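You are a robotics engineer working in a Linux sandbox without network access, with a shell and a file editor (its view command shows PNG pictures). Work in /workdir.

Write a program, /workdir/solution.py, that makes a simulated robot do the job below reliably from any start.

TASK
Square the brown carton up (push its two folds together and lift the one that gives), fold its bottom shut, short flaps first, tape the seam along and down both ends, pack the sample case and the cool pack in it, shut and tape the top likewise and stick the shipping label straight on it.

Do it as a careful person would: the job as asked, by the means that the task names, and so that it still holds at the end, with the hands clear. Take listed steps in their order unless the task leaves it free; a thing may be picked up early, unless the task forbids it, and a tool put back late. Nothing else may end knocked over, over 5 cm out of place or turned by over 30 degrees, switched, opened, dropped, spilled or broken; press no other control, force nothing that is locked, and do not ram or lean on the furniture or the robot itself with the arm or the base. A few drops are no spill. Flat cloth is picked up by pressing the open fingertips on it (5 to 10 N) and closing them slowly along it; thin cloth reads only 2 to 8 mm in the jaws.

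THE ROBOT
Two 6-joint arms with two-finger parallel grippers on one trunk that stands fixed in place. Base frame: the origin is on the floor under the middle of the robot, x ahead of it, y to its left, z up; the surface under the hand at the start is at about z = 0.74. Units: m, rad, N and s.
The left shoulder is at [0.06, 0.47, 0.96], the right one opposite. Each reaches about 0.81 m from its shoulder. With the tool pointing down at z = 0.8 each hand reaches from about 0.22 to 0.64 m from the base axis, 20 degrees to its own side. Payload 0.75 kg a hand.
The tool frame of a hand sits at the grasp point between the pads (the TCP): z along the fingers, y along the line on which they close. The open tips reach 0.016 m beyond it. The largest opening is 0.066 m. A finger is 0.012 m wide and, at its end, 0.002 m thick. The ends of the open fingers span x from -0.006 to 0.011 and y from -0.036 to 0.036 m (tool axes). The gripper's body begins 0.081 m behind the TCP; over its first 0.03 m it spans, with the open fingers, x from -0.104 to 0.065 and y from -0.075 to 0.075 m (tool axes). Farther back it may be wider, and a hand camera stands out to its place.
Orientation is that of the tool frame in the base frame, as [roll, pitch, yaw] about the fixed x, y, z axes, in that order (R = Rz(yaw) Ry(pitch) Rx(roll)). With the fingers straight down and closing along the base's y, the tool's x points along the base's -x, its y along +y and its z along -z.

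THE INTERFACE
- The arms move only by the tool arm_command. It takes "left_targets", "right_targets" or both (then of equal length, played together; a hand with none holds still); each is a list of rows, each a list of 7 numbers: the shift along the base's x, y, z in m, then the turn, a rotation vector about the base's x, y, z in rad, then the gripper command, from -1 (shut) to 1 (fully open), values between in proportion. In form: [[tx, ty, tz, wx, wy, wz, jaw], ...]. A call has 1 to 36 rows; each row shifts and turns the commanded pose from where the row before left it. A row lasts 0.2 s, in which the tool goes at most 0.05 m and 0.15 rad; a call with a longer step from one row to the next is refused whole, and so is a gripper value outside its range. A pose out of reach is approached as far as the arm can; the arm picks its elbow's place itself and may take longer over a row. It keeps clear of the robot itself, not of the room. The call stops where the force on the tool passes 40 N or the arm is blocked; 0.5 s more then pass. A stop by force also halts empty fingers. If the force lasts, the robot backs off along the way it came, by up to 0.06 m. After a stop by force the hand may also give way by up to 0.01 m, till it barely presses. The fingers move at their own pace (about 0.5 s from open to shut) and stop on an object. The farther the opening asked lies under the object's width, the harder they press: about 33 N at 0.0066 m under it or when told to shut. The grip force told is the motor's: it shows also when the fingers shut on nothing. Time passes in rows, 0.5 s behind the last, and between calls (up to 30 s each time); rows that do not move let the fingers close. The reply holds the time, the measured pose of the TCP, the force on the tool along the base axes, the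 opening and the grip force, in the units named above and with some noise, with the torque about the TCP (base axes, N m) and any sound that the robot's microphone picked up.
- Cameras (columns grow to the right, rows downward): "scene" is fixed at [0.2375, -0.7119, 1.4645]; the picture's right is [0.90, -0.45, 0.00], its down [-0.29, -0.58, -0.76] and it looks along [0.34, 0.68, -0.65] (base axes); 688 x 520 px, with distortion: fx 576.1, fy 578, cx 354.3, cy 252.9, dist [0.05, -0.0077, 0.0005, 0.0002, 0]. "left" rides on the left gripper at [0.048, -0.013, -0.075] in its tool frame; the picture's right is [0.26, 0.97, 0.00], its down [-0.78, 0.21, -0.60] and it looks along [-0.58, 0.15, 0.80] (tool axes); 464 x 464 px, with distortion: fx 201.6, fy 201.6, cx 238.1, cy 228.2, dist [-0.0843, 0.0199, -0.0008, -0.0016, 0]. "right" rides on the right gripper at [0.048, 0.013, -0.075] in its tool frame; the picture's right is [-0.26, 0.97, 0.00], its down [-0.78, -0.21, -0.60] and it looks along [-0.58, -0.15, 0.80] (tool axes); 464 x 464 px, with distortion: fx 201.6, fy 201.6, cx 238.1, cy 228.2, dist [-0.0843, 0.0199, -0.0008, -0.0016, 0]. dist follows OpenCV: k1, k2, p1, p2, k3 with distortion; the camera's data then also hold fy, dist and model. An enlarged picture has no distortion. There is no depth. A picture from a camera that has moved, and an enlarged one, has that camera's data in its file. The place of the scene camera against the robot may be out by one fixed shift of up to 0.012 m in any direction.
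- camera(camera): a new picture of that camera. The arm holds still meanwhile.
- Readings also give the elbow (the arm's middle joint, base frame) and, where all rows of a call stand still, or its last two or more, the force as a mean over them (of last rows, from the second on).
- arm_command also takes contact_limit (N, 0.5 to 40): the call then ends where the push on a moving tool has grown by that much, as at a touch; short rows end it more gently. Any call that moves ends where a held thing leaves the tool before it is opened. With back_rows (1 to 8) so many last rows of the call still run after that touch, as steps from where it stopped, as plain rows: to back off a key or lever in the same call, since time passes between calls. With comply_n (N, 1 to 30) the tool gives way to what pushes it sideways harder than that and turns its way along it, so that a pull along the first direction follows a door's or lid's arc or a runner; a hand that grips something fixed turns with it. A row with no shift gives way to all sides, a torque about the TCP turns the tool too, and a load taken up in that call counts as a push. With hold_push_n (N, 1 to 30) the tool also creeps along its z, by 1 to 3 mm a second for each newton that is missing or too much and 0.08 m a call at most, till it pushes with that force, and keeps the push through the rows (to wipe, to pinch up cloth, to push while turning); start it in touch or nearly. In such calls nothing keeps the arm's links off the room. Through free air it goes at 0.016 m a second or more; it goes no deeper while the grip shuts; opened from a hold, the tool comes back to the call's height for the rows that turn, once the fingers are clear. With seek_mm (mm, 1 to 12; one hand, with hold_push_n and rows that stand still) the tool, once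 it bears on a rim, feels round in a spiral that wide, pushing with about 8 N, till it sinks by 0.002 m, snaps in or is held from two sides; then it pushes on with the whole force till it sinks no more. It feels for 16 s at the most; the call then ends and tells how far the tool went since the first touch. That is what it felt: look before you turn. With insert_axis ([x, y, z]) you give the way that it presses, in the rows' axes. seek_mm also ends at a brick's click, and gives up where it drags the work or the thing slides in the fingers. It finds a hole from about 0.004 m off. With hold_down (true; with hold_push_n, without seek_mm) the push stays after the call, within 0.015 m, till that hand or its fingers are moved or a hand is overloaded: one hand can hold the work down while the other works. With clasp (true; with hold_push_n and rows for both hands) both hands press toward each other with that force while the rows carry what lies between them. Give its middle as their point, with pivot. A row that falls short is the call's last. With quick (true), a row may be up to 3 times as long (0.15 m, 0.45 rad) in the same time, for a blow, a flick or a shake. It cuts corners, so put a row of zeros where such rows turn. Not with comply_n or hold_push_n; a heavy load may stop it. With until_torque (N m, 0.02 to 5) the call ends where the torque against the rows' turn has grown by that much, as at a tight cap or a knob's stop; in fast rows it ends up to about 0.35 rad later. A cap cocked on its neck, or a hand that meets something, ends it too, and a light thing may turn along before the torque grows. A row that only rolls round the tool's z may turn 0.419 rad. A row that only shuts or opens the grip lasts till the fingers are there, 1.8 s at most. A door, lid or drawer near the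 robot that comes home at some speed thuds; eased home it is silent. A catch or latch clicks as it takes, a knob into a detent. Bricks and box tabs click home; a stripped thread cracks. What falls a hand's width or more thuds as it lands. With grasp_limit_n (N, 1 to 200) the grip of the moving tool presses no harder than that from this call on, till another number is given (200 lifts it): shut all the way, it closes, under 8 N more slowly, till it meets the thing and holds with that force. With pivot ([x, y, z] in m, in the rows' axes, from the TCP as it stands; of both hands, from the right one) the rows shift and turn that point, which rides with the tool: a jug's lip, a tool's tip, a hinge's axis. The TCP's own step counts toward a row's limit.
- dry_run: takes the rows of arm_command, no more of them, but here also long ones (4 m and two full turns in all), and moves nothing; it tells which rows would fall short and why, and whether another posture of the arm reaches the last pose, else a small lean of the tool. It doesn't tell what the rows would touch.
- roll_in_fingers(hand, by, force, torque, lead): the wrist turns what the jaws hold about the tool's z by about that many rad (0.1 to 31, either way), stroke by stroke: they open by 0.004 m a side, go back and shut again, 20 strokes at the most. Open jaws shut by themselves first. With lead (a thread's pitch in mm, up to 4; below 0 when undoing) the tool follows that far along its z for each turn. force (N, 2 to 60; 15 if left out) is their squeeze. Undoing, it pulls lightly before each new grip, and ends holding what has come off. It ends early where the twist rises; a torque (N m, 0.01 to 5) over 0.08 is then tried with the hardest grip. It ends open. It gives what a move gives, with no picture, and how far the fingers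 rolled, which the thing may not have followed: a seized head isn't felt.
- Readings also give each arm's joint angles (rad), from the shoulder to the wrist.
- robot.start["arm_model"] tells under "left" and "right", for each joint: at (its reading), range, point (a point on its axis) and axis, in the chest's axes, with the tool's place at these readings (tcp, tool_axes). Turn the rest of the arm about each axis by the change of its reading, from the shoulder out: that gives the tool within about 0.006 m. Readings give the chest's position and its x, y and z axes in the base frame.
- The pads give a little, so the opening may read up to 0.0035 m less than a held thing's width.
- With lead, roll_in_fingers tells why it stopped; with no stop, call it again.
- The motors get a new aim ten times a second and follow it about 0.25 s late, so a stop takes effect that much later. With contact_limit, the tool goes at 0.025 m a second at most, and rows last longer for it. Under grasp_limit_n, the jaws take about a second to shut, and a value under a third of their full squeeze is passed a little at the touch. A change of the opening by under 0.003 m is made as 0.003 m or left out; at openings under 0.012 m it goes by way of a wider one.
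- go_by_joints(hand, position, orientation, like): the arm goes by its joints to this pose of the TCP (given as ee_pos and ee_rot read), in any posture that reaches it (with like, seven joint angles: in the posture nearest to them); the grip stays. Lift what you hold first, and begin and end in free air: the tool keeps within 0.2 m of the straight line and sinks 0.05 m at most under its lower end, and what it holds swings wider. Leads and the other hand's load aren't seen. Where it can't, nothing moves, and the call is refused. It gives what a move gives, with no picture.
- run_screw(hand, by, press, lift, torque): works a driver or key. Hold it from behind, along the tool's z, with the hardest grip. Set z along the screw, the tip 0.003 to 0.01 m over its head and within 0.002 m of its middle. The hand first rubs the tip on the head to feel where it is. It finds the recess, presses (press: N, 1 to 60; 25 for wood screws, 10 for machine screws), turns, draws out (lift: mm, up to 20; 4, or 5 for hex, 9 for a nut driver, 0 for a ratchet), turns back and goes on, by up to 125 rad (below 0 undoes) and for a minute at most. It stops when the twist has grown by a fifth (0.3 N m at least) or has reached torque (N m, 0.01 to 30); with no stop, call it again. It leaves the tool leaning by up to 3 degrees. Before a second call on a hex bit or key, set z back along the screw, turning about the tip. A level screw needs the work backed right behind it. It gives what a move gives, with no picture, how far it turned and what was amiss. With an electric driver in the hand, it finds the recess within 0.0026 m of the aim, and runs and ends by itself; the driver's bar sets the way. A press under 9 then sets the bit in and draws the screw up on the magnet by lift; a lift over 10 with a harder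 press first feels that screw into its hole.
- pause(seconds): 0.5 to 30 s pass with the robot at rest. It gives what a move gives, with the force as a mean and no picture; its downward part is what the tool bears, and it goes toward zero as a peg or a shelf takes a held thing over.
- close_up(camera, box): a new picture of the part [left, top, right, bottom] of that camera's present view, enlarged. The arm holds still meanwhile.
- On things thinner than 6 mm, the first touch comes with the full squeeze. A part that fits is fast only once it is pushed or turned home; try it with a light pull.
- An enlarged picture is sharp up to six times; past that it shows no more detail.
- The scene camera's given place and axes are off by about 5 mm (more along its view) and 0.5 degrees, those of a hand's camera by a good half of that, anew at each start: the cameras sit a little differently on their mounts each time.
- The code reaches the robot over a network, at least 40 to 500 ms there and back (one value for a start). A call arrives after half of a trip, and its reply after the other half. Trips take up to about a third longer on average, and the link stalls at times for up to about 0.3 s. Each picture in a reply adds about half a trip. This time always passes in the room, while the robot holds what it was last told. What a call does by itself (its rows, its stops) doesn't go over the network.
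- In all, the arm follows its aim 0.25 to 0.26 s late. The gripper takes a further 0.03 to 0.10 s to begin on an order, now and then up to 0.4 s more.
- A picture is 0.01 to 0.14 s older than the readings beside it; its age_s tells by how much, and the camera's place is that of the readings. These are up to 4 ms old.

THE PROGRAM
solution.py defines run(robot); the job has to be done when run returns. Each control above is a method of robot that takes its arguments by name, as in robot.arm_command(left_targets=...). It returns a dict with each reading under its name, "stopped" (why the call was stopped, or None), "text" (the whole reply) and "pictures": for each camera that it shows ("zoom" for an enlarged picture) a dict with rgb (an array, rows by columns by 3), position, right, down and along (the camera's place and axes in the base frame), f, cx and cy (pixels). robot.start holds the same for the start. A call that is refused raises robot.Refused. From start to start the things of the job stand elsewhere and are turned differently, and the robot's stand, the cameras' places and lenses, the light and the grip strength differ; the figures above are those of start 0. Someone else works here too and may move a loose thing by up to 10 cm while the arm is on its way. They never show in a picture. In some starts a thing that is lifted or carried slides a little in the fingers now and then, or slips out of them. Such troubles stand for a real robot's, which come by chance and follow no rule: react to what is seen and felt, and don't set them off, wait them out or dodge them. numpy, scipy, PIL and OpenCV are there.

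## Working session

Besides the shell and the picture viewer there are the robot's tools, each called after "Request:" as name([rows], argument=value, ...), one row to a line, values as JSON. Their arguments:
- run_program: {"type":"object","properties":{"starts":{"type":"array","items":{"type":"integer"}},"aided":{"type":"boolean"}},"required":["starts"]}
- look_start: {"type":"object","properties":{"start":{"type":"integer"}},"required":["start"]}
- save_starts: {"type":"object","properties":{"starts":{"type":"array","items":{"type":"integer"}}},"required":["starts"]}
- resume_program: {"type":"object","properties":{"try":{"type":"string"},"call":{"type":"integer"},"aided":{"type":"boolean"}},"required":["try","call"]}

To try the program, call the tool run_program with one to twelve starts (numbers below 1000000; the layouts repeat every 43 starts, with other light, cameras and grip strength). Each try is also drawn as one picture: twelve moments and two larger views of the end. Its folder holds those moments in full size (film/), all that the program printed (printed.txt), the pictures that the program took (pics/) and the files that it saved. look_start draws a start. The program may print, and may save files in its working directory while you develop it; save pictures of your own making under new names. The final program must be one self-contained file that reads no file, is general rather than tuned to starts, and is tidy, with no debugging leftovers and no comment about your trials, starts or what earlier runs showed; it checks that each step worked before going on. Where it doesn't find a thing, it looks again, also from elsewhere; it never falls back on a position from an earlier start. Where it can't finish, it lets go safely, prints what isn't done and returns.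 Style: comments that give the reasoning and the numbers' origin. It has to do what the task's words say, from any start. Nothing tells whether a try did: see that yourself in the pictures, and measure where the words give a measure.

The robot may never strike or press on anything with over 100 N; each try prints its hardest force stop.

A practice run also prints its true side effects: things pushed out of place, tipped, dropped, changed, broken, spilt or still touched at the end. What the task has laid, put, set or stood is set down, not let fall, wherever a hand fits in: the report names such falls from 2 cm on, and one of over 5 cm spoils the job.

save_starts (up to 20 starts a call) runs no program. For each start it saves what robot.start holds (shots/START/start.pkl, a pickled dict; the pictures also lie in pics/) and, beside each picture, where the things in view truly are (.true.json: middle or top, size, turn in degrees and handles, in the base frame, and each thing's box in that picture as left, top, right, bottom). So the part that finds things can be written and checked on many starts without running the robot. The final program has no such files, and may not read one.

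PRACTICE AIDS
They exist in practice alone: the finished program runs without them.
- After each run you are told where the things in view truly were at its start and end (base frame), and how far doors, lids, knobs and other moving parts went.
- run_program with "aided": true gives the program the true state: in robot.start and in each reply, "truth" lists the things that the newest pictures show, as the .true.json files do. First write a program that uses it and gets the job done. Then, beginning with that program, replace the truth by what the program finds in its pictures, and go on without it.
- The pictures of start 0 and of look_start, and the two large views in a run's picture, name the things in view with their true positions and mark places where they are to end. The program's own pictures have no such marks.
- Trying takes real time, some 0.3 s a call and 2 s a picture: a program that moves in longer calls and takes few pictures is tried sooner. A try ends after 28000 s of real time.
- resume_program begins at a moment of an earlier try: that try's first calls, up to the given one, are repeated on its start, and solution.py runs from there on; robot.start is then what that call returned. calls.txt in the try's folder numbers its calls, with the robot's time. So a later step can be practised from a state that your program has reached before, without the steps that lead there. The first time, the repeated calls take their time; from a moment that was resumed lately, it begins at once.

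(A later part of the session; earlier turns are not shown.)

```bash
cd /workdir; cat src/50_carton.py src/60_flaps.py
```

```text
# ---------------------------------------------------------------- opening, turning and shifting the carton

# Where the carton is closed and taped, its seam pointing at the robot: farther off the gun does not reach the far
# wall, nearer by it has no room between the near wall and the trunk.
BENCH = placed(0.385, -0.135, TABLE, rad(-2))
# There, but turned so that each hand can come straight at one of its ends.
ASKEW = placed(0.375, -0.13, TABLE, rad(-75))


def left_stop(roll, x, z, tilt, force=0):
    """The shut left fingers as a stop at the left fold, in the axes of the flat carton."""
    return tip_at(V(x, 0, z), rx(rad(roll)) @ lean(tilt, 0, -1), SHUT, force * X)


def claw_at(x, z, push=ZERO):
    """The outer finger of the open right hand at the right fold. It leans, as the fold opens only under an edge."""
    R = lean(22, 180) @ rz(-SQUARE)
    return tip_at(V(x, 0, z) - 0.033 * R[:, 1] * np.sign(R[0, 1]), R, OPEN, push)


def lifting(hinge, corner, slide=0, squeeze=0, down=0, beyond=0):
    """The claw on the arc of the right fold: it pushes toward the left fold, and along the wall to stay hooked in."""
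    wall = V(np.cos(rad(corner)), 0, np.sin(rad(corner)))
    x, _, z = hinge + slide * X + (WIDTH + beyond) * wall
    return claw_at(x, z, -squeeze * unit(LENGTH * X + WIDTH * wall) - down * wall)


def squaring_ways(slide):
    """The ways that each hand may take if the carton slides this far to make room for the left one."""
    hinge = V(0.1, 0, 0.004)
    stops = ((-0.12, 0.09, 20), (-0.118, 0.002, 20), (slide - 0.115, 0.016, 50), (slide - 0.13, 0.05, 48), (slide - 0.17, 0.12, 45))
    return dict(left={roll: [left_stop(roll, *stop) for stop in stops] for roll in (0, -16, 16)},
                right={0: [claw_at(0.265, 0.09), claw_at(0.265, 0.002), lifting(hinge, 40), lifting(hinge, 92, slide),
                           lifting(hinge, 134, slide)]})


def turning_path(start, end, corners):
    """Poses from one stance to another, with the lowest corner just off the table in between."""
    between = [start.toward(end, f) for f in np.linspace(0, 1, 7)]
    return [start] + [pose.but(shift=(TABLE + 0.015 - (pose @ corners)[:, 2].min()) * Z) for pose in between] + [end]


class CartonWork(Cell):

    def clearance(self, spots):
        """How far the carton would be from the other things at these spots; what is lower than 15 mm does not count."""
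        outline = np.vstack([corners for _, corners in self.carton.shape(self.carton.x)])
        low, high = [f(self.carton.spot.inv() @ outline, 0) for f in (np.min, np.max)]
        rim = V(*[(x, y, 0.015) for x in np.linspace(low[0], high[0], 7) for y in np.linspace(low[1], high[1], 7)])
        return self.gaps([(spot @ rim, np.zeros(len(rim))) for spot in spots], [self.carton]).min()

    def squaring_room(self, spot):
        """The margin that the hands have for squaring the carton at a spot, and the slide that gives it."""
        return max(((min(max(self.rate(h, [spot @ pose for pose in way], [self.carton])[0] for way in ways.values())
                         for h, ways in squaring_ways(slide).items()), slide) for slide in (0.08, 0.11, 0.04, 0)),
                   key=lambda t: min(t[0], 0.12))

    def lay_out(self):
        """Turn and drag the flat carton to where both hands have room to work on it, unless it lies there."""
        for _ in range(5):
            here = self.carton.spot
            best = (self.squaring_room(here)[0] + 0.04, here, here)
            turns = [placed(*here.p, yaw) for yaw in rad((-95, -85, -75)) if abs(yaw - here.yaw) > rad(7)]
            routes = [(turned, placed(x, here.p[1] + dy, TABLE, turned.yaw)) for turned in [here] + turns
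                      for x in np.arange(0.33, 0.44, 0.02) for dy in np.arange(-0.06, 0.07, 0.02)]
            for turned, spot in sorted(routes, key=lambda route: 3 * apart(here, route[0]) + apart(*route)):
                if best[0] < 0.13 and self.clearance(dense([here, turned, spot])[1:]) > min(0.005, self.clearance([here]) - 0.002):
                    best = max(best, (self.squaring_room(spot)[0] - 0.02 * (turned is not here), turned, spot), key=lambda t: t[0])
            _, turned, spot = best
            if spot is here:
                return
            self.drag(*((spot, WIDTH / 2) if turned is here else (turned, 0.22)))

    def drag(self, spot, x):
        """The fingertips grip card better than the table does, so it follows them: straight if they press on its
        middle, and round its middle if they press on its end."""
        carton = self.carton
        bearing = deg(np.arctan2(*(carton.spot @ (x * X) - self.arm['right'].shoulder)[1::-1]) - carton.x[2])
        presses = {(tilt, y): tip_at(V(x, y, 0.012), lean(tilt, bearing, -1), OPEN) for y in (0, -0.04) for tilt in (10, 25, 35)}
        chosen = self.approach(carton, lambda: carton.spot, right={
            choice: [press.but(shift=0.09 * Z), press, carton.spot.inv() @ spot @ press] for choice, press in presses.items()})
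        press = presses[chosen['right']]
        self.settle(dict(right=carton.spot @ press.but(shift=0.015 * Z)))
        press = press.but(shift=self.feel(dict(right=carton.spot @ press))['right'] * Z)
        self.bear(dict(right=[carton.spot.toward(spot, f) @ press.but(push=-12 * Z) for f in (0, 0.15, 0.4, 0.7, 1, 1)]), 7, jam=0.04)
        self.move(dict(right=[spot @ press, spot @ press.but(shift=0.09 * Z)]))
        carton.put(spot)
        self.find(carton)

    def square(self):
        """Push the two folds together and lift the right one, then fold it well over so that it springs back square."""
        carton = self.carton
        self.lay_out()
        slide = self.squaring_room(carton.spot)[1]
        roll = self.approach(carton, lambda: carton.spot, **squaring_ways(slide))['left']
        spot, stop_at = carton.spot, partial(left_stop, roll)

        def go(step, **ways):
            if not self.move({h: [spot @ pose for pose in way] for h, way in ways.items()}, step=step):
                raise Trouble('the carton jams as it is opened')

        def off(h, pose):
            return spot.inv() @ self.read(h).p - pose.p

        # The folds are only 7 mm thick, so each hand feels for the table.
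        self.settle(dict(left=spot @ stop_at(-0.118, 0.02, 20), right=spot @ claw_at(0.265, 0.02)))
        low, floor = self.feel(dict(left=spot @ stop_at(-0.118, 0.001, 20), right=spot @ claw_at(0.265, 0.001))).values()
        low, floor = low + 0.001, floor + 0.001
        if max(abs(low), abs(floor)) > 0.007:
            raise Trouble('the fingers did not come down on the table beside the carton')
        go(0.005, left=[stop_at(-0.118, low + 0.01, 20)], right=[claw_at(0.265, floor + 0.02)])
        self.trim(*HANDS)
        # Met above its hinge while the left one is met below, the right fold is the one that gives.
        self.settle(dict(left=spot @ stop_at(-0.118, low, 20), right=spot @ claw_at(0.26, floor + 0.009)), step=0.005)
        go(0.005, right=[claw_at(0.228, floor + 0.009)])
        x, hinge = off('left', stop_at(0, 0, 20))[0], V(off('right', claw_at(0, 0))[0] - WIDTH, 0, floor + 0.004)
        go(0.03, left=[stop_at(x, low, 20, 6)], right=[lifting(hinge, 2, 0, 8)])
        go(0.005, left=[stop_at(x, low, 20, 13)], right=[lifting(hinge, 10, 0, 15)])
        go(0.01, left=[stop_at(x, low, 20, 11), stop_at(x, low, 20, 4)], right=[lifting(hinge, 20, 0, 13), lifting(hinge, 40, 0, 5, 2)])
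        # The left hand leans out of the rising wall's way.
        go(0.01, left=[stop_at(x + slide * k / 5.5, low + 0.005 + 0.001 * k, 20 + 4 * k, 2) for k in range(1, 6)],
           right=[lifting(hinge, 40 + 8 * k, slide * k / 5.5, 2, 4) for k in range(1, 6)])
        go(0.005, left=[stop_at(x + slide, 0.016, 50, 3)], right=[lifting(hinge, 92, slide, 2, 7)])
        go(0.015, left=squaring_ways(slide)['left'][roll][-2:] + [stop_at(slide - 0.22, 0.24, 30)],
           right=[lifting(hinge, corner, slide, 1, 8) for corner in (98, 103)])
        go(0.01, right=[lifting(hinge, corner, slide, 1, 5) for corner in (110, 118, 126, 134)])
        self.pause(8)       # the creases set with time
        go(0.01, right=[lifting(hinge, corner, slide, beyond=beyond) for corner, beyond in (
            (126, 0.002), (116, 0.003), (106, 0.004), (96, 0.006), (86, 0.012), (76, 0.03), (72, 0.08))])
        carton.put(spot.but(shift=spot.R @ X * (slide - 0.007)))
        carton.expect(corner=(90, 20))
        self.find(carton)
        if abs(carton.x[3] - SQUARE) > rad(20):
            raise Trouble('the carton has not opened up square')

    def turn(self, stance, spots, wall):
        """Clasp the carton between the shut fingertips of both hands and give it a quarter turn into a new stance,
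        at the first of the spots that leaves the hands room. wall is the one that faces left."""
        carton = self.carton
        (box, half), = carton.bounds()
        corners = carton.pose.inv() @ box @ block(ZERO, half)
        outward = dict(left=OUTWARD[wall], right=-OUTWARD[wall])

        def path(spot):
            return turning_path(carton.pose, carton.frame(np.r_[spot.p[:2], spot.yaw, carton.x[3:]], stance), corners)

        def clasps(h, spot):
            # The fingers point at the wall's middle and, half way through the turn, downward.
            n, poses = outward[h], path(spot)
            down = frame(n, x=-poses[len(poses) // 2].R[2])[:, 0]
            for slant, swing, side in product((35, 25, 45), (0, -15, 15, -30, 30), (-1, 1)):
                toward = rot(n * rad(swing)) @ down
                R = frame(toward * np.sin(rad(slant)) - n * np.cos(rad(slant)), x=side * toward)
                if slant < 40 or side < 0:
                    yield tip_at(n * (REACH[wall] + BOARD / 2 + 0.006 * np.sin(rad(slant))) - 0.01 * Z * (wall == LEFT), R)

        def way(h, clasp, spot):
            clear, poses = clasp.but(shift=0.03 * outward[h]), path(spot)
            return [(poses[0] @ clear).but(shift=0.06 * Z), poses[0] @ clear] + [pose @ clasp for pose in poses[::2]] + [poses[-1] @ clear]

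        best = (-np.inf, None, None)
        for spot in spots:
            if self.clearance([spot]) > 0:
                rated = {h: max(((self.rate(h, way(h, c, spot), [carton])[0], c) for c in clasps(h, spot)), key=lambda t: min(t[0], 0.15))
                         for h in HANDS}
                best = max(best, (min(room for room, _ in rated.values()), spot, rated), key=lambda t: t[0])
                if best[0] > 0.1:
                    break
        _, spot, rated = best
        if not rated:
            raise Trouble('there is no room to turn the carton')
        clasp = {h: rated[h][1] for h in HANDS}
        self.approach(carton, lambda: carton.pose, **{h: {0: [carton.pose.inv() @ p for p in way(h, clasp[h], spot)]} for h in HANDS})
        poses = path(spot)
        self.settle({h: [poses[0] @ clasp[h].but(shift=gap * outward[h]) for gap in (0.03, 0.015)] for h in HANDS})
        # 6 N hold the carton against turning between the tips; more would shear it.
        pressed = {h: clasp[h].but(push=-6 * outward[h]) for h in HANDS}
        self.move({h: poses[0] @ pressed[h] for h in HANDS}, step=0.005)
        self.move({h: [pose @ pressed[h] for pose in poses[1:]] for h in HANDS}, step=0.012, turn=0.07)
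        self.move({h: [poses[-1] @ clasp[h].but(shift=gap * outward[h]) for gap in (0, 0.03)] for h in HANDS}, step=0.01)
        carton.put(spot)
        carton.expect(stance)
        self.rest(*HANDS)

    def bottom_up(self):
        carton = self.carton
        here = placed(*carton.pose.p[:2], TABLE, carton.x[2])
        self.turn('legs', [ASKEW, here] + [here.toward(placed(0.37, y, TABLE, rad(-85)), 0.7) for y in (here.p[1], -0.13)], NEAR)
        carton.expect(corner=(90, 10), upper=(0, 2), lower=(0, 1))
        self.find(carton)

    def stand_up(self, stance):
        """One of the two quarter turns, toward the robot, that bring the taped bottom down."""
        carton = self.carton
        self.turn(stance, [placed(0.39, y, TABLE, 0) for y in (-0.13, -0.11, -0.15, -0.09, -0.17, -0.07, -0.19, -0.05)], LEFT)
        if stance == 'over':
            carton.expect('upright', upper=(0, 3), lower=(90, 0.5))
        self.find(carton)

    def shift(self, flap, spots, lift):
        """Take the carton through some spots by one of its standing flaps."""
        carton, n = self.carton, OUTWARD[flap]
        pinches = {(tilt, side): Pose(n * REACH[flap] + 0.04 * Z, rot(n * rad(tilt)) @ frame(-Z, y=side * n), jaw_for(0.035))
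                   for tilt in (0, 20, -20) for side in (1, -1)}

        def path():
            return [spot.but(shift=(carton.rim.p[2] - TABLE + lift) * Z) for spot in dense([carton.spot] + spots, 2)]

        pinch = pinches[self.approach(carton, lambda: carton.rim, right={
            choice: [pinch.but(shift=0.07 * Z), pinch] + [carton.rim.inv() @ pose @ pinch for pose in path()[::2]]
            for choice, pinch in pinches.items()})['right']]
        self.settle(dict(right=carton.rim @ pinch), step=0.015)
        self.grip('right', SHUT, grasp_limit_n=20)
        self.move(dict(right=[pose @ pinch.but(jaw=SHUT) for pose in path()]), step=0.012, turn=0.08)
        carton.put(spots[-1])
        self.settle(dict(right=carton.rim @ pinch.but(jaw=SHUT)), step=0.01)
        self.grip('right', pinch.jaw)
        self.move(dict(right=carton.rim @ pinch.but(shift=0.08 * Z)))
        self.find(carton)

    def bring(self, goal, within=0.01, degrees=3):
        """On its legs the carton is lifted by a long flap and turned where it has room; upright it is slid by a short one."""
        carton = self.carton
        for _ in range(4):
            if norm(carton.x[:2] - goal.p[:2]) < within and abs(carton.x[2] - goal.yaw) < rad(degrees):
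                return
            if carton.stance == 'upright':
                self.shift(NEAR, [goal], 0)
            elif abs(carton.x[2] - goal.yaw) < rad(20):
                self.shift(RIGHT, [goal], 0.015)
            else:
                turns = [[placed(*goal.p + dy * Y, a) for a in (carton.x[2], goal.yaw)] for dy in (0, 0.03, -0.03, 0.06, -0.06)]
                self.shift(RIGHT, max(turns, key=lambda spots: self.clearance(dense(spots, 6))) + [goal], 0.02)
        raise Trouble('the carton does not stay in its place')


# ---------------------------------------------------------------- folding the flaps
# Poses are in the axes of the carton's rim. A flap springs back by four tenths of the angle that it was folded to.

LONG_FLAP = dict(left=LEFT, right=RIGHT)


def on_flap(flap, angle, radius, R, force=0, gap=0, aside=ZERO, face=1):
    """Shut fingertips on the outer (1) or inner face of a flap that is folded in by an angle, at a radius from its hinge."""
    n, a = OUTWARD[flap], rad(angle)
    hinge = n * REACH[flap] - BOARD * Z * (flap in (NEAR, FAR)) + aside
    along, out = Z * np.cos(a) - n * np.sin(a), face * (n * np.cos(a) + Z * np.sin(a))
    return touching(hinge + radius * along + out * (BOARD / 2 + gap), out, R, SHUT, -force * out)


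def folding_force(angle):
    """A crease resists with up to 0.3 N m."""
    return np.interp(angle, (-20, 10, 40, 100, 137), (1, 2, 3.5, 5, 7))


def astride(flap, choice, angle, gap=0):
    """The open hand astride a short wall, the inner finger on its flap. Turned this way, the gripper stays outside
    the long flaps. At 128 degrees, shutting the jaws to 30 mm folds the flap on to 148."""
    tilt, side = choice
    R = lean(np.interp(angle, (40, 110), (42, tilt)), 180 * (flap == FAR)) @ rz(side * SQUARE)
    pose = on_flap(flap, angle, np.interp(angle, (85, 128), (0.045, 0.05)), R, folding_force(angle) * (not gap), gap)
    return pose.but(shift=-0.033 * R[:, 1] * np.sign(R[2, 1]), jaw=OPEN)


def on_near_flap(azimuth, angle, gap=0):
    """The sample case stops this flap at 116 degrees."""
    angle = min(angle, 116)
    return on_flap(NEAR, angle, 0.045, lean(48, azimuth, -1), folding_force(angle) * (not gap), gap, 0.02 * Y)


def on_far_flap(tilt, angle, gap=0):
    R = lean(np.interp(angle, (0, 70), (tilt, 15)), 90) @ rz(-SQUARE)
    return on_flap(FAR, angle, 0.045, R, folding_force(angle) * (not gap), gap)


def on_long_flap(h, azimuth, angle, gap=0):
    R = lean(np.interp(angle, (-35, 90), (55, 40)), azimuth)
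    return on_flap(LONG_FLAP[h], angle, np.interp(angle, (0, 90), (0.062, 0.05)), R, folding_force(angle) * (not gap), gap, -0.01 * X)


class FlapWork(CartonWork):

    def on_rim(self, **ways):
        return {h: [self.carton.rim @ pose for pose in way] for h, way in ways.items()}

    def splay(self):
        """Bend the long flaps outward: the gripper is wider than the room between them."""
        carton = self.carton

        def inside(h, R, angle, radius, force=0, gap=0):
            return on_flap(LONG_FLAP[h], -angle, radius, R, force, gap, -0.045 * X, face=-1)

        def way(h, R):
            return [inside(h, R, *s) for s in ((0, 0.12, 0, 0.022), (0, 0.06, 0, 0.022), (10, 0.06, 1, 0.008), (30, 0.058, 2),
                                               (50, 0.055, 2), (68, 0.055, 3), (50, 0.06), (35, 0.07, 0, 0.005), (25, 0.14))]

        leans = dict(left=[(36, -65), (42, -65), (36, -50), (26, -65), (32, -90)], right=[(30, 90), (36, 75)])
        chosen = self.approach(carton, lambda: carton.rim, **{h: {c: way(h, lean(*c)) for c in leans[h]} for h in HANDS})
        ways = self.on_rim(**{h: way(h, lean(*chosen[h])) for h in HANDS})
        self.settle({h: ways[h][:2] for h in HANDS}, step=0.012)
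        self.move({h: ways[h][2:6] for h in HANDS}, step=0.008)
        self.pause(6)
        self.move({h: ways[h][6:] for h in HANDS}, step=0.015)
        carton.expect(upper=((0, 0, -32, -32), (3, 3, 15, 15)))
        self.find(carton)
        if carton.upper[LEFT:].max() > -15:
            raise Trouble('a long flap has not been bent outward')

    def fold_short_flaps(self, on, choices, aside, last):
        """Both at once, so that the pushes cancel, and as deep as they go, so that they stay nearly shut.
        Tells the ways off them."""
        carton = self.carton
        angles = (10, 25, 40, 55, 70, 85, 100, 115, last - 5, last)
        chosen = self.approach(carton, lambda: carton.rim, **{h: {
            c: [on[h](c, 0, 0.022).but(shift=aside[h]), on[h](c, 0, 0.022)] + [on[h](c, a) for a in angles[::3]] for c in choices[h]}
            for h in HANDS})
        self.settle(self.on_rim(**{h: [on[h](chosen[h], 0, 0.022)] for h in HANDS}))
        if not self.bear(self.on_rim(**{h: [on[h](chosen[h], a) for a in angles] for h in HANDS}), 5):
            raise Trouble('a short flap jams')
        return self.on_rim(**{h: [on[h](chosen[h], *s) for s in ((100, 0.001), (80, 0.01), (70, 0.03), (75, 0.09))] for h in HANDS})

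    def fold_bottom_ends(self):
        """The long flaps pass over a short one only if that stays within 8 degrees of shut."""
        carton = self.carton
        self.bring(ASKEW, 0.025, 15)
        leaving = self.fold_short_flaps(dict(left=partial(astride, NEAR), right=partial(astride, FAR)),
                                        {h: list(product((26, 30), (1, -1))) for h in HANDS},
                                        dict(left=V(-0.02, 0, 0.04), right=V(0.02, 0, 0.04)), 128)
        deepest = {h: self.goal(h) for h in HANDS}
        self.move({h: [pose.but(jaw=jaw_for(width), push=-4 * Z) for width in (0.055, 0.045, 0.036, 0.029)]
                   for h, pose in deepest.items()}, grasp_limit_n=14)
        self.pause(15)
        self.move({h: pose.but(push=ZERO) for h, pose in deepest.items()}, grasp_limit_n=200)
        self.move(leaving, step=0.012)
        carton.expect(corner=(90, 3), upper=((86, 86, 0, 0), (8, 8, 3, 3)))
        self.find(carton)
        if carton.upper[:LEFT].min() < 79:
            raise Trouble('a short flap stands open')

    def fold_long_flaps(self, hands, press):
        """Fold them shut and keep pressing on them. The hand that is not named holds the carton meanwhile."""
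        carton = self.carton

        def way(h, azimuth):
            start = carton.upper[LONG_FLAP[h]]
            return [on_long_flap(h, azimuth, start, 0.05).but(shift=0.04 * Z), on_long_flap(h, azimuth, start, 0.02)] + [
                on_long_flap(h, azimuth, angle) for angle in np.linspace(start + 12, 88, 7)]

        azimuths = dict(left=(-75, -60), right=(90, 75))
        chosen = self.approach(carton, lambda: carton.rim, **{h: {a: way(h, a) for a in azimuths[h]} for h in hands})
        ways = self.on_rim(**{h: way(h, chosen[h]) for h in hands})
        self.settle({h: ways[h][1] for h in hands})
        if not self.bear({h: ways[h][2:] for h in hands}, 4):
            raise Trouble('a long flap jams')
        self.move(self.on_rim(**{h: [on_long_flap(h, chosen[h], 90).but(push=-press * Z)] for h in hands}), step=0.005)
        for h in hands:
            if self.read(h).p[2] > self.goal(h).p[2] + 0.012:
                raise Trouble('the %s long flap does not shut' % h)
            carton.x[4 + LONG_FLAP[h]] = SQUARE

    def close_bottom(self):
        self.bring(BENCH)
        self.fold_long_flaps(HANDS, 8)
        self.leave_long_flaps()

    def close_top(self):
        """The near flap does not go deep enough to stay shut, so the left hand stays on it, and holds the carton by it."""
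        carton = self.carton
        leaving = self.fold_short_flaps(dict(left=on_near_flap, right=on_far_flap), dict(left=(-18, -26, -35), right=(25, 32, 40)),
                                        dict(left=V(-0.02, 0.02, 0.04), right=V(0.005, -0.06, 0.04)), 140)
        self.move(dict(left=self.goal('left').but(push=-18 * Z)), step=0.005)
        self.pause(15)
        self.move(dict(right=leaving['right']), step=0.012)
        carton.expect(upper=((110, 84, *carton.upper[LEFT:]), (5, 5, 5, 5)))
        self.fold_long_flaps(['right'], 15)
        self.move(dict(left=leaving['left']), step=0.012)
        self.fold_long_flaps(['left'], 8)
        self.leave_long_flaps()

    def leave_long_flaps(self):
        carton = self.carton
        self.pause(10)
        self.move(self.on_rim(**{h: [on_long_flap(h, 82 * -self.arm[h].side, *s) for s in ((70, 0.001), (50, 0.001), (35, 0.06))]
                                 for h in HANDS}), step=0.012)
        carton.expect(corner=(90, 1), upper=((86, 86, 50, 50), (2, 2, 15, 15)))
        self.find(carton)
        if carton.upper[LEFT:].min() < 30:
            raise Trouble('a long flap stands open')
```

```bash
cd /workdir; cat src/65_packing.py src/70_tape.py src/75_label.py src/85_job.py
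```

```text
# ---------------------------------------------------------------- packing

# The left hand cannot reach into the carton and the right one not the tray, so things change hands on the table here.
RELAY = V(0.275, -0.11)
BEHIND_RELAY = placed(0.47, -0.135, TABLE, 0)
FLOOR = HEIGHT - 0.0065         # below the rim


class Packing(FlapWork):

    def hold(self, h, thing, grasp, weight=2.0, middle=ZERO, point=ZERO):
        arm = self.arm[h]
        arm.held, arm.load, arm.point = (thing, grasp), (weight, grasp.inv() @ middle), grasp.inv() @ point

    def release(self, h, width):
        arm = self.arm[h]
        arm.held, arm.load, arm.point = None, (0.0, ZERO), TIP * Z
        self.grip(h, jaw_for(width))

    def measure_held(self, h, spread):
        """See how the thing in a hand has slid and turned. spread: how far it may have, in the tool's axes."""
        arm, view = self.arm[h], self.view(h)
        thing, grasp = arm.held
        view.blank(fingers(view.carrier, self.width(h)))
        # The gun's roll is left out: it is too like the card behind it.
        fit = Fit(lambda d: thing.shape_at(view.carrier @ nudged(d) @ grasp.inv())[:2], np.zeros(6), spread, [view],
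                  (40, 30, 20, 12, 8, 5, 3, 3), in_hand=True)
        if fit.share >= 0.5:
            grasp = grasp @ nudged(fit.x).inv()
            arm.held, arm.point = (thing, grasp), nudged(fit.x) @ arm.point
        return fit.share >= 0.5

    def carry(self, h, item, grasps, way, opening):
        """Take an item by one of the grasps, either way round, and set it down along a way."""
        def holding():
            if not 2 * item.half[1] - 0.006 < self.width(h) < 2 * item.half[1] + 0.004:
                self.release(h, 0.066)
                raise Trouble('the %s is not in the %s hand' % (item.name, h))

        options = {}
        for (k, grasp), turn in product(enumerate(grasps), (0, np.pi)):
            take = placed(0, 0, 0, turn) @ grasp.but(jaw=OPEN)
            options[k, turn] = [take.but(shift=0.08 * Z), take]
            if self.rate(h, [pose @ grasp for pose in way], [item, self.carton])[0] < 0:
                del options[k, turn]
        if not options:
            raise Trouble('the %s hand does not reach where the %s is to go' % (h, item.name))
        k, turn = self.approach(item, lambda: item.pose, (h,), **{h: options})[h]
        item.x[2] += turn
        take = item.pose @ grasps[k].but(jaw=OPEN)
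        self.settle({h: take.but(shift=0.035 * Z)})
        self.settle({h: take}, step=0.01)
        self.grip(h, SHUT, grasp_limit_n=20)
        holding()
        self.hold(h, item, grasps[k].but(jaw=SHUT))
        self.move({h: take.but(shift=0.035 * Z, jaw=SHUT)}, step=0.015)
        holding()
        self.travel(h, way[0] @ grasps[k], self.rate(h, [pose @ grasps[k] for pose in way], [self.carton])[1])
        holding()
        self.measure_held(h, (0.006, 0.0005, 0.006, 0.01, 0.15, 0.01))
        grasp = self.arm[h].held[1]
        self.settle({h: [pose @ grasp for pose in way[:-1]]}, step=0.015)
        self.bear({h: [way[-2].toward(way[-1], f) @ grasp for f in (0.5, 1)]}, 2)
        holding()
        self.release(h, opening)
        self.move({h: [pose @ grasp.but(jaw=jaw_for(opening)) for pose in way[-2::-1]]}, step=0.02)
        item.put(way[-1])

    def relay(self, item):
        goal = placed(*RELAY, TABLE + item.half[2], -SQUARE)
        self.rest('right')
        self.carry('left', item, [Pose((item.half[2] - 0.008) * Z, lean(tilt, 0, side)) for side in (-1, 1) for tilt in (25, 35, 45)],
                   [goal.but(shift=z * Z) for z in (0.06, 0.02, 0)], 0.066)
        item.x[3] = TABLE
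        self.rest('left')

    def stow(self, item, x, y, roll):
        """The fingers are thick, so the hand leans away from the wall that the item goes next to."""
        carton = self.carton
        self.find(carton)
        low = item.half[2] + item.half[1] * abs(np.sin(rad(roll))) - FLOOR
        way = [carton.rim @ Pose(V(x, y, low + z), rx(rad(roll)))
               for y, z, roll in ((-0.02, 0.18, max(0, roll)), (y, 0.045, roll), (y, 0, roll))]
        self.carry('right', item, [Pose((item.half[2] - 0.002) * Z, lean(0, 0, -1))], way, 0.06)
        item.x[3] = carton.rim.p[2] - FLOOR
        self.look(item, ('right',))
        self.things.remove(item)
# ---------------------------------------------------------------- taping
# The gun stands on its edge in the plane of the seam and is drawn toward the robot: up the far wall, along the top,
# down the near wall. Its slope is the angle of the handle from the upright, toward the far end.

GUN_GRASP = Pose(V(-0.042, -0.017, -0.008), lean(0, 0, -1), SHUT)
GUN_SLIP = (0.005, 0.0005, 0.003, 0.02, 0.1, 0.12)
WALL = LENGTH / 2 + BOARD + 0.0124      # where the roller's axis is when it touches a short wall


def standing_up(lying, turn):
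    """Poses that stand the gun on its edge while its nose rests on the table; lifted flat, it pivots in the fingers.
    A turn about the nose keeps the wrist off its limit."""
    nose, roller = Gun.roller - 0.029 * Z, drum(*Gun.roller[:2], 0.012, -0.029, 0.026)
    poses = [Pose(lying @ nose - R @ nose, R) for f in np.linspace(0, 1, 7)
             for R in [lying.R @ rz(rad(turn * f)) @ ry(rad(30 * f)) @ rx(rad(80 * f))]]
    return [pose.but(shift=(TABLE - (pose @ roller)[:, 2].min()) * Z) for pose in poses]


class Taping(Packing):

    def hold_gun(self, grasp, lifted):
        self.hold('right', self.gun, grasp, 3.0 if lifted else 2.0, 0.03 * X if lifted else grasp.p, Gun.roller)

    def take_gun(self):
        gun, take = self.gun, GUN_GRASP.but(jaw=jaw_for(0.05))
        ways = {turn: [gun.pose.inv() @ pose @ GUN_GRASP for pose in standing_up(gun.pose, turn)] for turn in (0, -15, -30, -45, -60)}
        self.gun_turn = self.approach(gun, lambda: gun.pose, ('right',), right={
            turn: [take.but(shift=0.1 * Z), take] + way[::2] + [way[-1].but(shift=0.1 * Z)] for turn, way in ways.items()})['right']
        self.settle(dict(right=[gun.pose @ take.but(shift=0.04 * Z), gun.pose @ take]), step=0.02)
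        self.grip('right', SHUT, grasp_limit_n=200)
        if not 0.017 < self.width('right') < 0.026:
            raise Trouble('the handle of the tape gun is not between the fingers')
        self.hold_gun(GUN_GRASP, False)
        self.move(dict(right=[gun.pose @ pose for pose in ways[self.gun_turn]]), step=0.02, turn=0.08)
        self.hold_gun(GUN_GRASP, True)
        self.move(dict(right=self.goal('right').but(shift=0.1 * Z)))
        self.measure_held('right', GUN_SLIP)

    def return_gun(self):
        gun, poses = self.gun, standing_up(self.gun.pose, self.gun_turn)[::-1]

        def way():
            return [pose @ self.arm['right'].held[1] for pose in [poses[0].but(shift=0.1 * Z)] + poses]

        self.travel('right', way()[0], self.rate('right', way())[1])
        self.measure_held('right', GUN_SLIP)
        way = way()
        self.settle(dict(right=way[1].but(shift=0.02 * Z)))
        self.move(dict(right=way[1]), step=0.005)
        self.hold_gun(self.arm['right'].held[1], False)
        self.move(dict(right=way[2:]), step=0.02, turn=0.08)
        self.release('right', 0.055)
        self.move(dict(right=self.goal('right').but(shift=0.1 * Z)))
        self.find(gun, ('right',))

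    def gun_at(self, x, z, slope, push=(0, 0), twist=0):
        """The tool's pose for the roller's axis at (x, z) from the rim. The handle gives in the fingers, so against
        a wall the hand twists on by some degrees. It makes up for a slip by turning only in the gun's plane."""
        grasp, rim = self.arm['right'].held[1], self.carton.rim
        seam = placed(*(rim @ V(x, 0, z)), np.clip(rim.yaw, rad(-5), 0))
        gun = ry(-rad(slope)) @ np.column_stack([-Z, X, -Y])
        R = seam.R @ gun @ rz(rotvec(grasp.R @ GUN_GRASP.R.T)[2]) @ GUN_GRASP.R
        return Pose(seam.p - R @ (grasp.inv() @ Gun.roller), rot(seam.R @ Y * rad(twist)) @ R, SHUT, seam.R @ V(push[0], 0, push[1]))

    def roll_along(self, stops):
        """Roll along the top. A millimetre makes 2 N here, so the level is taken from where the hand comes to rest."""
        for x in stops:
            pose = self.gun_at(x, self.level, 3, (0, -10))
            if not self.move(dict(right=pose), step=0.008):
                raise Trouble('the tape gun is caught')
            self.level += self.read('right').p[2] - pose.p[2]
            if abs(self.level - 0.014) > 0.012:
                raise Trouble('the roller is not on the carton')

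    def run_tape(self):
        carton, at = self.carton, self.gun_at
        tilt = 48 if carton.stance == 'legs' else 42

        def straddle(z, force=0, back=0):
            return tip_at(V(-0.078, 0, z + 0.006 * np.sin(rad(tilt))), lean(tilt, -28), OPEN, V(back, 0, -force))

        def beside(z, force=0, y=0.05):
            return tip_at(V(0.02, y, z + 0.0045), lean(48, -75, -1), SHUT, -force * Z)

        def go(step, **ways):
            if not self.move({**ways, **self.on_rim(**{h: ways[h] for h in ways if h == 'left'})}, step=step, turn=0.06):
                raise Trouble('the tape gun is caught')

        # With a finger on each, the left hand holds the long flaps shut and the carton in its place.
        self.approach(carton, lambda: carton.rim, ('scene', 'left'), left={0: [straddle(0.1), straddle(0)]})
        self.settle(self.on_rim(left=[straddle(0.055)]))
        go(0.005, left=[straddle(z, force) for z, force in ((0.025, 3), (0.012, 6), (0.003, 8), (0.002, 14))])
        if self.read('left').p[2] > self.goal('left').p[2] + 0.008:
            raise Trouble('the long flaps do not shut')
        carton.expect(upper=(90, 1))
        self.look(carton, ('scene', 'left'))
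        way = [at(0.145, -0.04, -10).but(shift=-0.1 * Y), at(0.14, -0.05, -10), at(WALL, -0.05, -10, twist=20), at(WALL, 0, -10, twist=20), at(0.1, 0.014, -3),
               at(-0.1, 0.014, 3), at(-0.13, 0.016, 55), at(-0.125, -0.06, 55, twist=-20), at(-WALL, -0.06, 28)]
        self.travel('right', way[0], self.rate('right', way, [carton])[1])
        self.settle(dict(right=[at(0.142, -0.055, -10), at(0.133, -0.05, -10)]), step=0.015)
        self.measure_held('right', GUN_SLIP)
        twist = np.interp(self.reply['right_gripper_force'], (20, 26, 33), (17, 10, 5))
        go(0.005, right=[at(WALL, -0.05, -10), at(WALL, -0.05, -10, (-4, 0), twist)], left=[straddle(0.002, 14), straddle(0.002, 14, 3)])
        go(0.005, right=[at(WALL, -0.004, -10, (-4, 0), twist + 2)])
        # The roller cannot climb round an edge under load, so it is lifted round.
        go(0.005, right=[at(WALL, 0, -10), at(WALL, 0.022, -5)], left=[straddle(0.002, 14)])
        self.measure_held('right', GUN_SLIP)
        self.settle(dict(right=at(0.092, 0.022, 0)))
        self.level = 0.016
        self.roll_along((0.091, 0.091, 0.09, 0.06, 0.015, -0.035))
        # The tape holds the flaps now; the left hand makes way and holds the carton from the side.
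        self.move(self.on_rim(left=[straddle(0.002), straddle(0.04), straddle(0.08).but(shift=0.14 * Y, jaw=SHUT)]))
        way = self.on_rim(left=[beside(0.08, y=0.13), beside(0.02), beside(0)])['left']
        self.travel('left', way[0], self.rate('left', way, [carton])[1])
        self.settle(dict(left=way[1]))
        go(0.005, left=[beside(0.002), beside(0.002, 16)])
        self.roll_along((-0.07, -0.1))
        go(0.005, right=[at(-0.1, self.level, 3), at(-0.104, self.level + 0.006, 3)])
        go(0.03, right=[at(-0.115, 0.022, 35), at(-0.13, 0.016, 55)])
        self.measure_held('right', GUN_SLIP)
        go(0.005, right=[at(-0.128, -0.005, 55), at(-WALL, -0.007, 55), at(-WALL, -0.008, 55, (4, 0), -twist)])
        go(0.005, right=[at(-WALL, -0.06, 55, (4, 0), -twist)])
        # Raising the handle brings the blade against the wall.
        for slope in (42, 36, 30, 25, 20):
            if not self.heard('snap'):
                go(0.03, right=[at(-WALL, -0.06, slope, (3, 0), 2 - twist)])
        self.move(dict(right=[at(-0.15, -0.05, 30), at(-0.15, 0.1, 25)]), step=0.015)
        self.move(self.on_rim(left=[beside(0.002), beside(0.03), beside(0.1, y=0.15)]))


# ---------------------------------------------------------------- the label

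def label_pinch(pitch, azimuth):
    """The left fingers above and below the label's near left corner, which overhangs the feeder."""
    return Pose(V(-0.049, 0.038, 0), lean(90 - pitch, azimuth) @ rz(SQUARE), SHUT)


class Labelling(Taping):

    def peel_label(self):
        label = self.label

        def way(pitch, azimuth):
            pinch = label_pinch(pitch, azimuth).but(jaw=jaw_for(0.03))
            back = pinch.but(shift=-0.04 * pinch.R[:, 2])
            return [back.but(shift=0.06 * Z), back, pinch] + [
                pinch.but(shift=V(x, 0, z), jaw=SHUT) for x, z in ((-0.005, 0.012), (-0.015, 0.03), (-0.03, 0.07), (-0.04, 0.11))]

        pitch, self.azimuth = self.approach(label, lambda: label.pose, ('scene', 'left'), left={
            (p, a): way(p, a) for a in (-75, -60, -45, -30) for p in (10, 16, 22)})['left']
        way = [label.pose @ pose for pose in way(pitch, self.azimuth)]
        self.settle(dict(left=way[1]))
        self.settle(dict(left=way[2]), step=0.01)
        self.grip('left', SHUT, grasp_limit_n=20)
        self.move(dict(left=way[3:]), step=0.006)

    def stick_label(self):
        carton, pinch = self.carton, label_pinch(4, self.azimuth)
        self.find(carton)
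        place = carton.rim @ placed(0, 0.02, BOARD / 2, 0)

        def held(x, z):
            return place @ pinch.but(shift=V(x, 0, z))

        def dab(x, y, z, force=0):
            return place @ tip_at(V(x, y, z + 0.002), lean(30, 90), SHUT, -force * Z)

        self.travel('left', held(0.013, 0.09), self.rate('left', [held(0.013, 0.09), held(0, 0.014)], [carton])[1])
        self.settle(dict(left=held(0.013, 0.05)))
        # The far end droops and lands first; drawing back as the hand sinks lays the rest without a buckle.
        self.move(dict(left=[held(0.012, 0.036), held(0.005, 0.025), held(0.001, 0.014)]), step=0.004)
        self.travel('right', dab(0.045, 0, 0.06), self.rate('right', [dab(0.045, 0, 0.06), dab(0.045, 0, 0), dab(-0.045, 0, 0)], [carton])[1])
        self.settle(dict(right=dab(0.045, 0, 0.015)))
        self.move(dict(right=[dab(0.045, 0, 0), dab(0.045, 0, 0, 6)]), step=0.005)
        self.grip('left', jaw_for(0.012))
        pose = self.goal('left')
        self.move(dict(left=[pose.but(shift=-0.05 * pose.R[:, 2]), pose.but(shift=0.05 * Z - 0.1 * pose.R[:, 2])]), step=0.008)
        # Stroking would drag the carton along, so the label is dabbed down strip by strip.
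        self.move(dict(right=[dab(x, 0, z, force) for x in np.linspace(0.045, -0.05, 7)
                              for z, force in ((0.008, 0), (0, 0), (0, 6), (0, 0), (0.008, 0))][3:] + [dab(-0.05, -0.05, 0.08)]), step=0.008)


class Job(Labelling):
    def steps(self):
        tape = [('take gun', self.take_gun), ('tape', self.run_tape), ('return gun', self.return_gun)]
        return [('find the things', self.survey), ('square the carton', self.square), ('turn it bottom up', self.bottom_up),
                ('short flaps', self.fold_bottom_ends), ('long flaps', self.close_bottom), *tape,
                ('tip', self.stand_up, 'end'), ('stand up', self.stand_up, 'over'), ('make room', self.bring, BEHIND_RELAY),
                ('splay', self.splay),
                ('relay pack', self.relay, self.pack), ('stow pack', self.stow, self.pack, -0.015, 0.037, 18),
                ('relay case', self.relay, self.case), ('stow case', self.stow, self.case, -0.025, -0.028, -8),
                ('place it', self.bring, placed(*BENCH.p, 0)), ('fold the top shut', self.close_top), *tape,
                ('peel', self.peel_label), ('stick', self.stick_label), ('rest', self.rest, *HANDS)]
```

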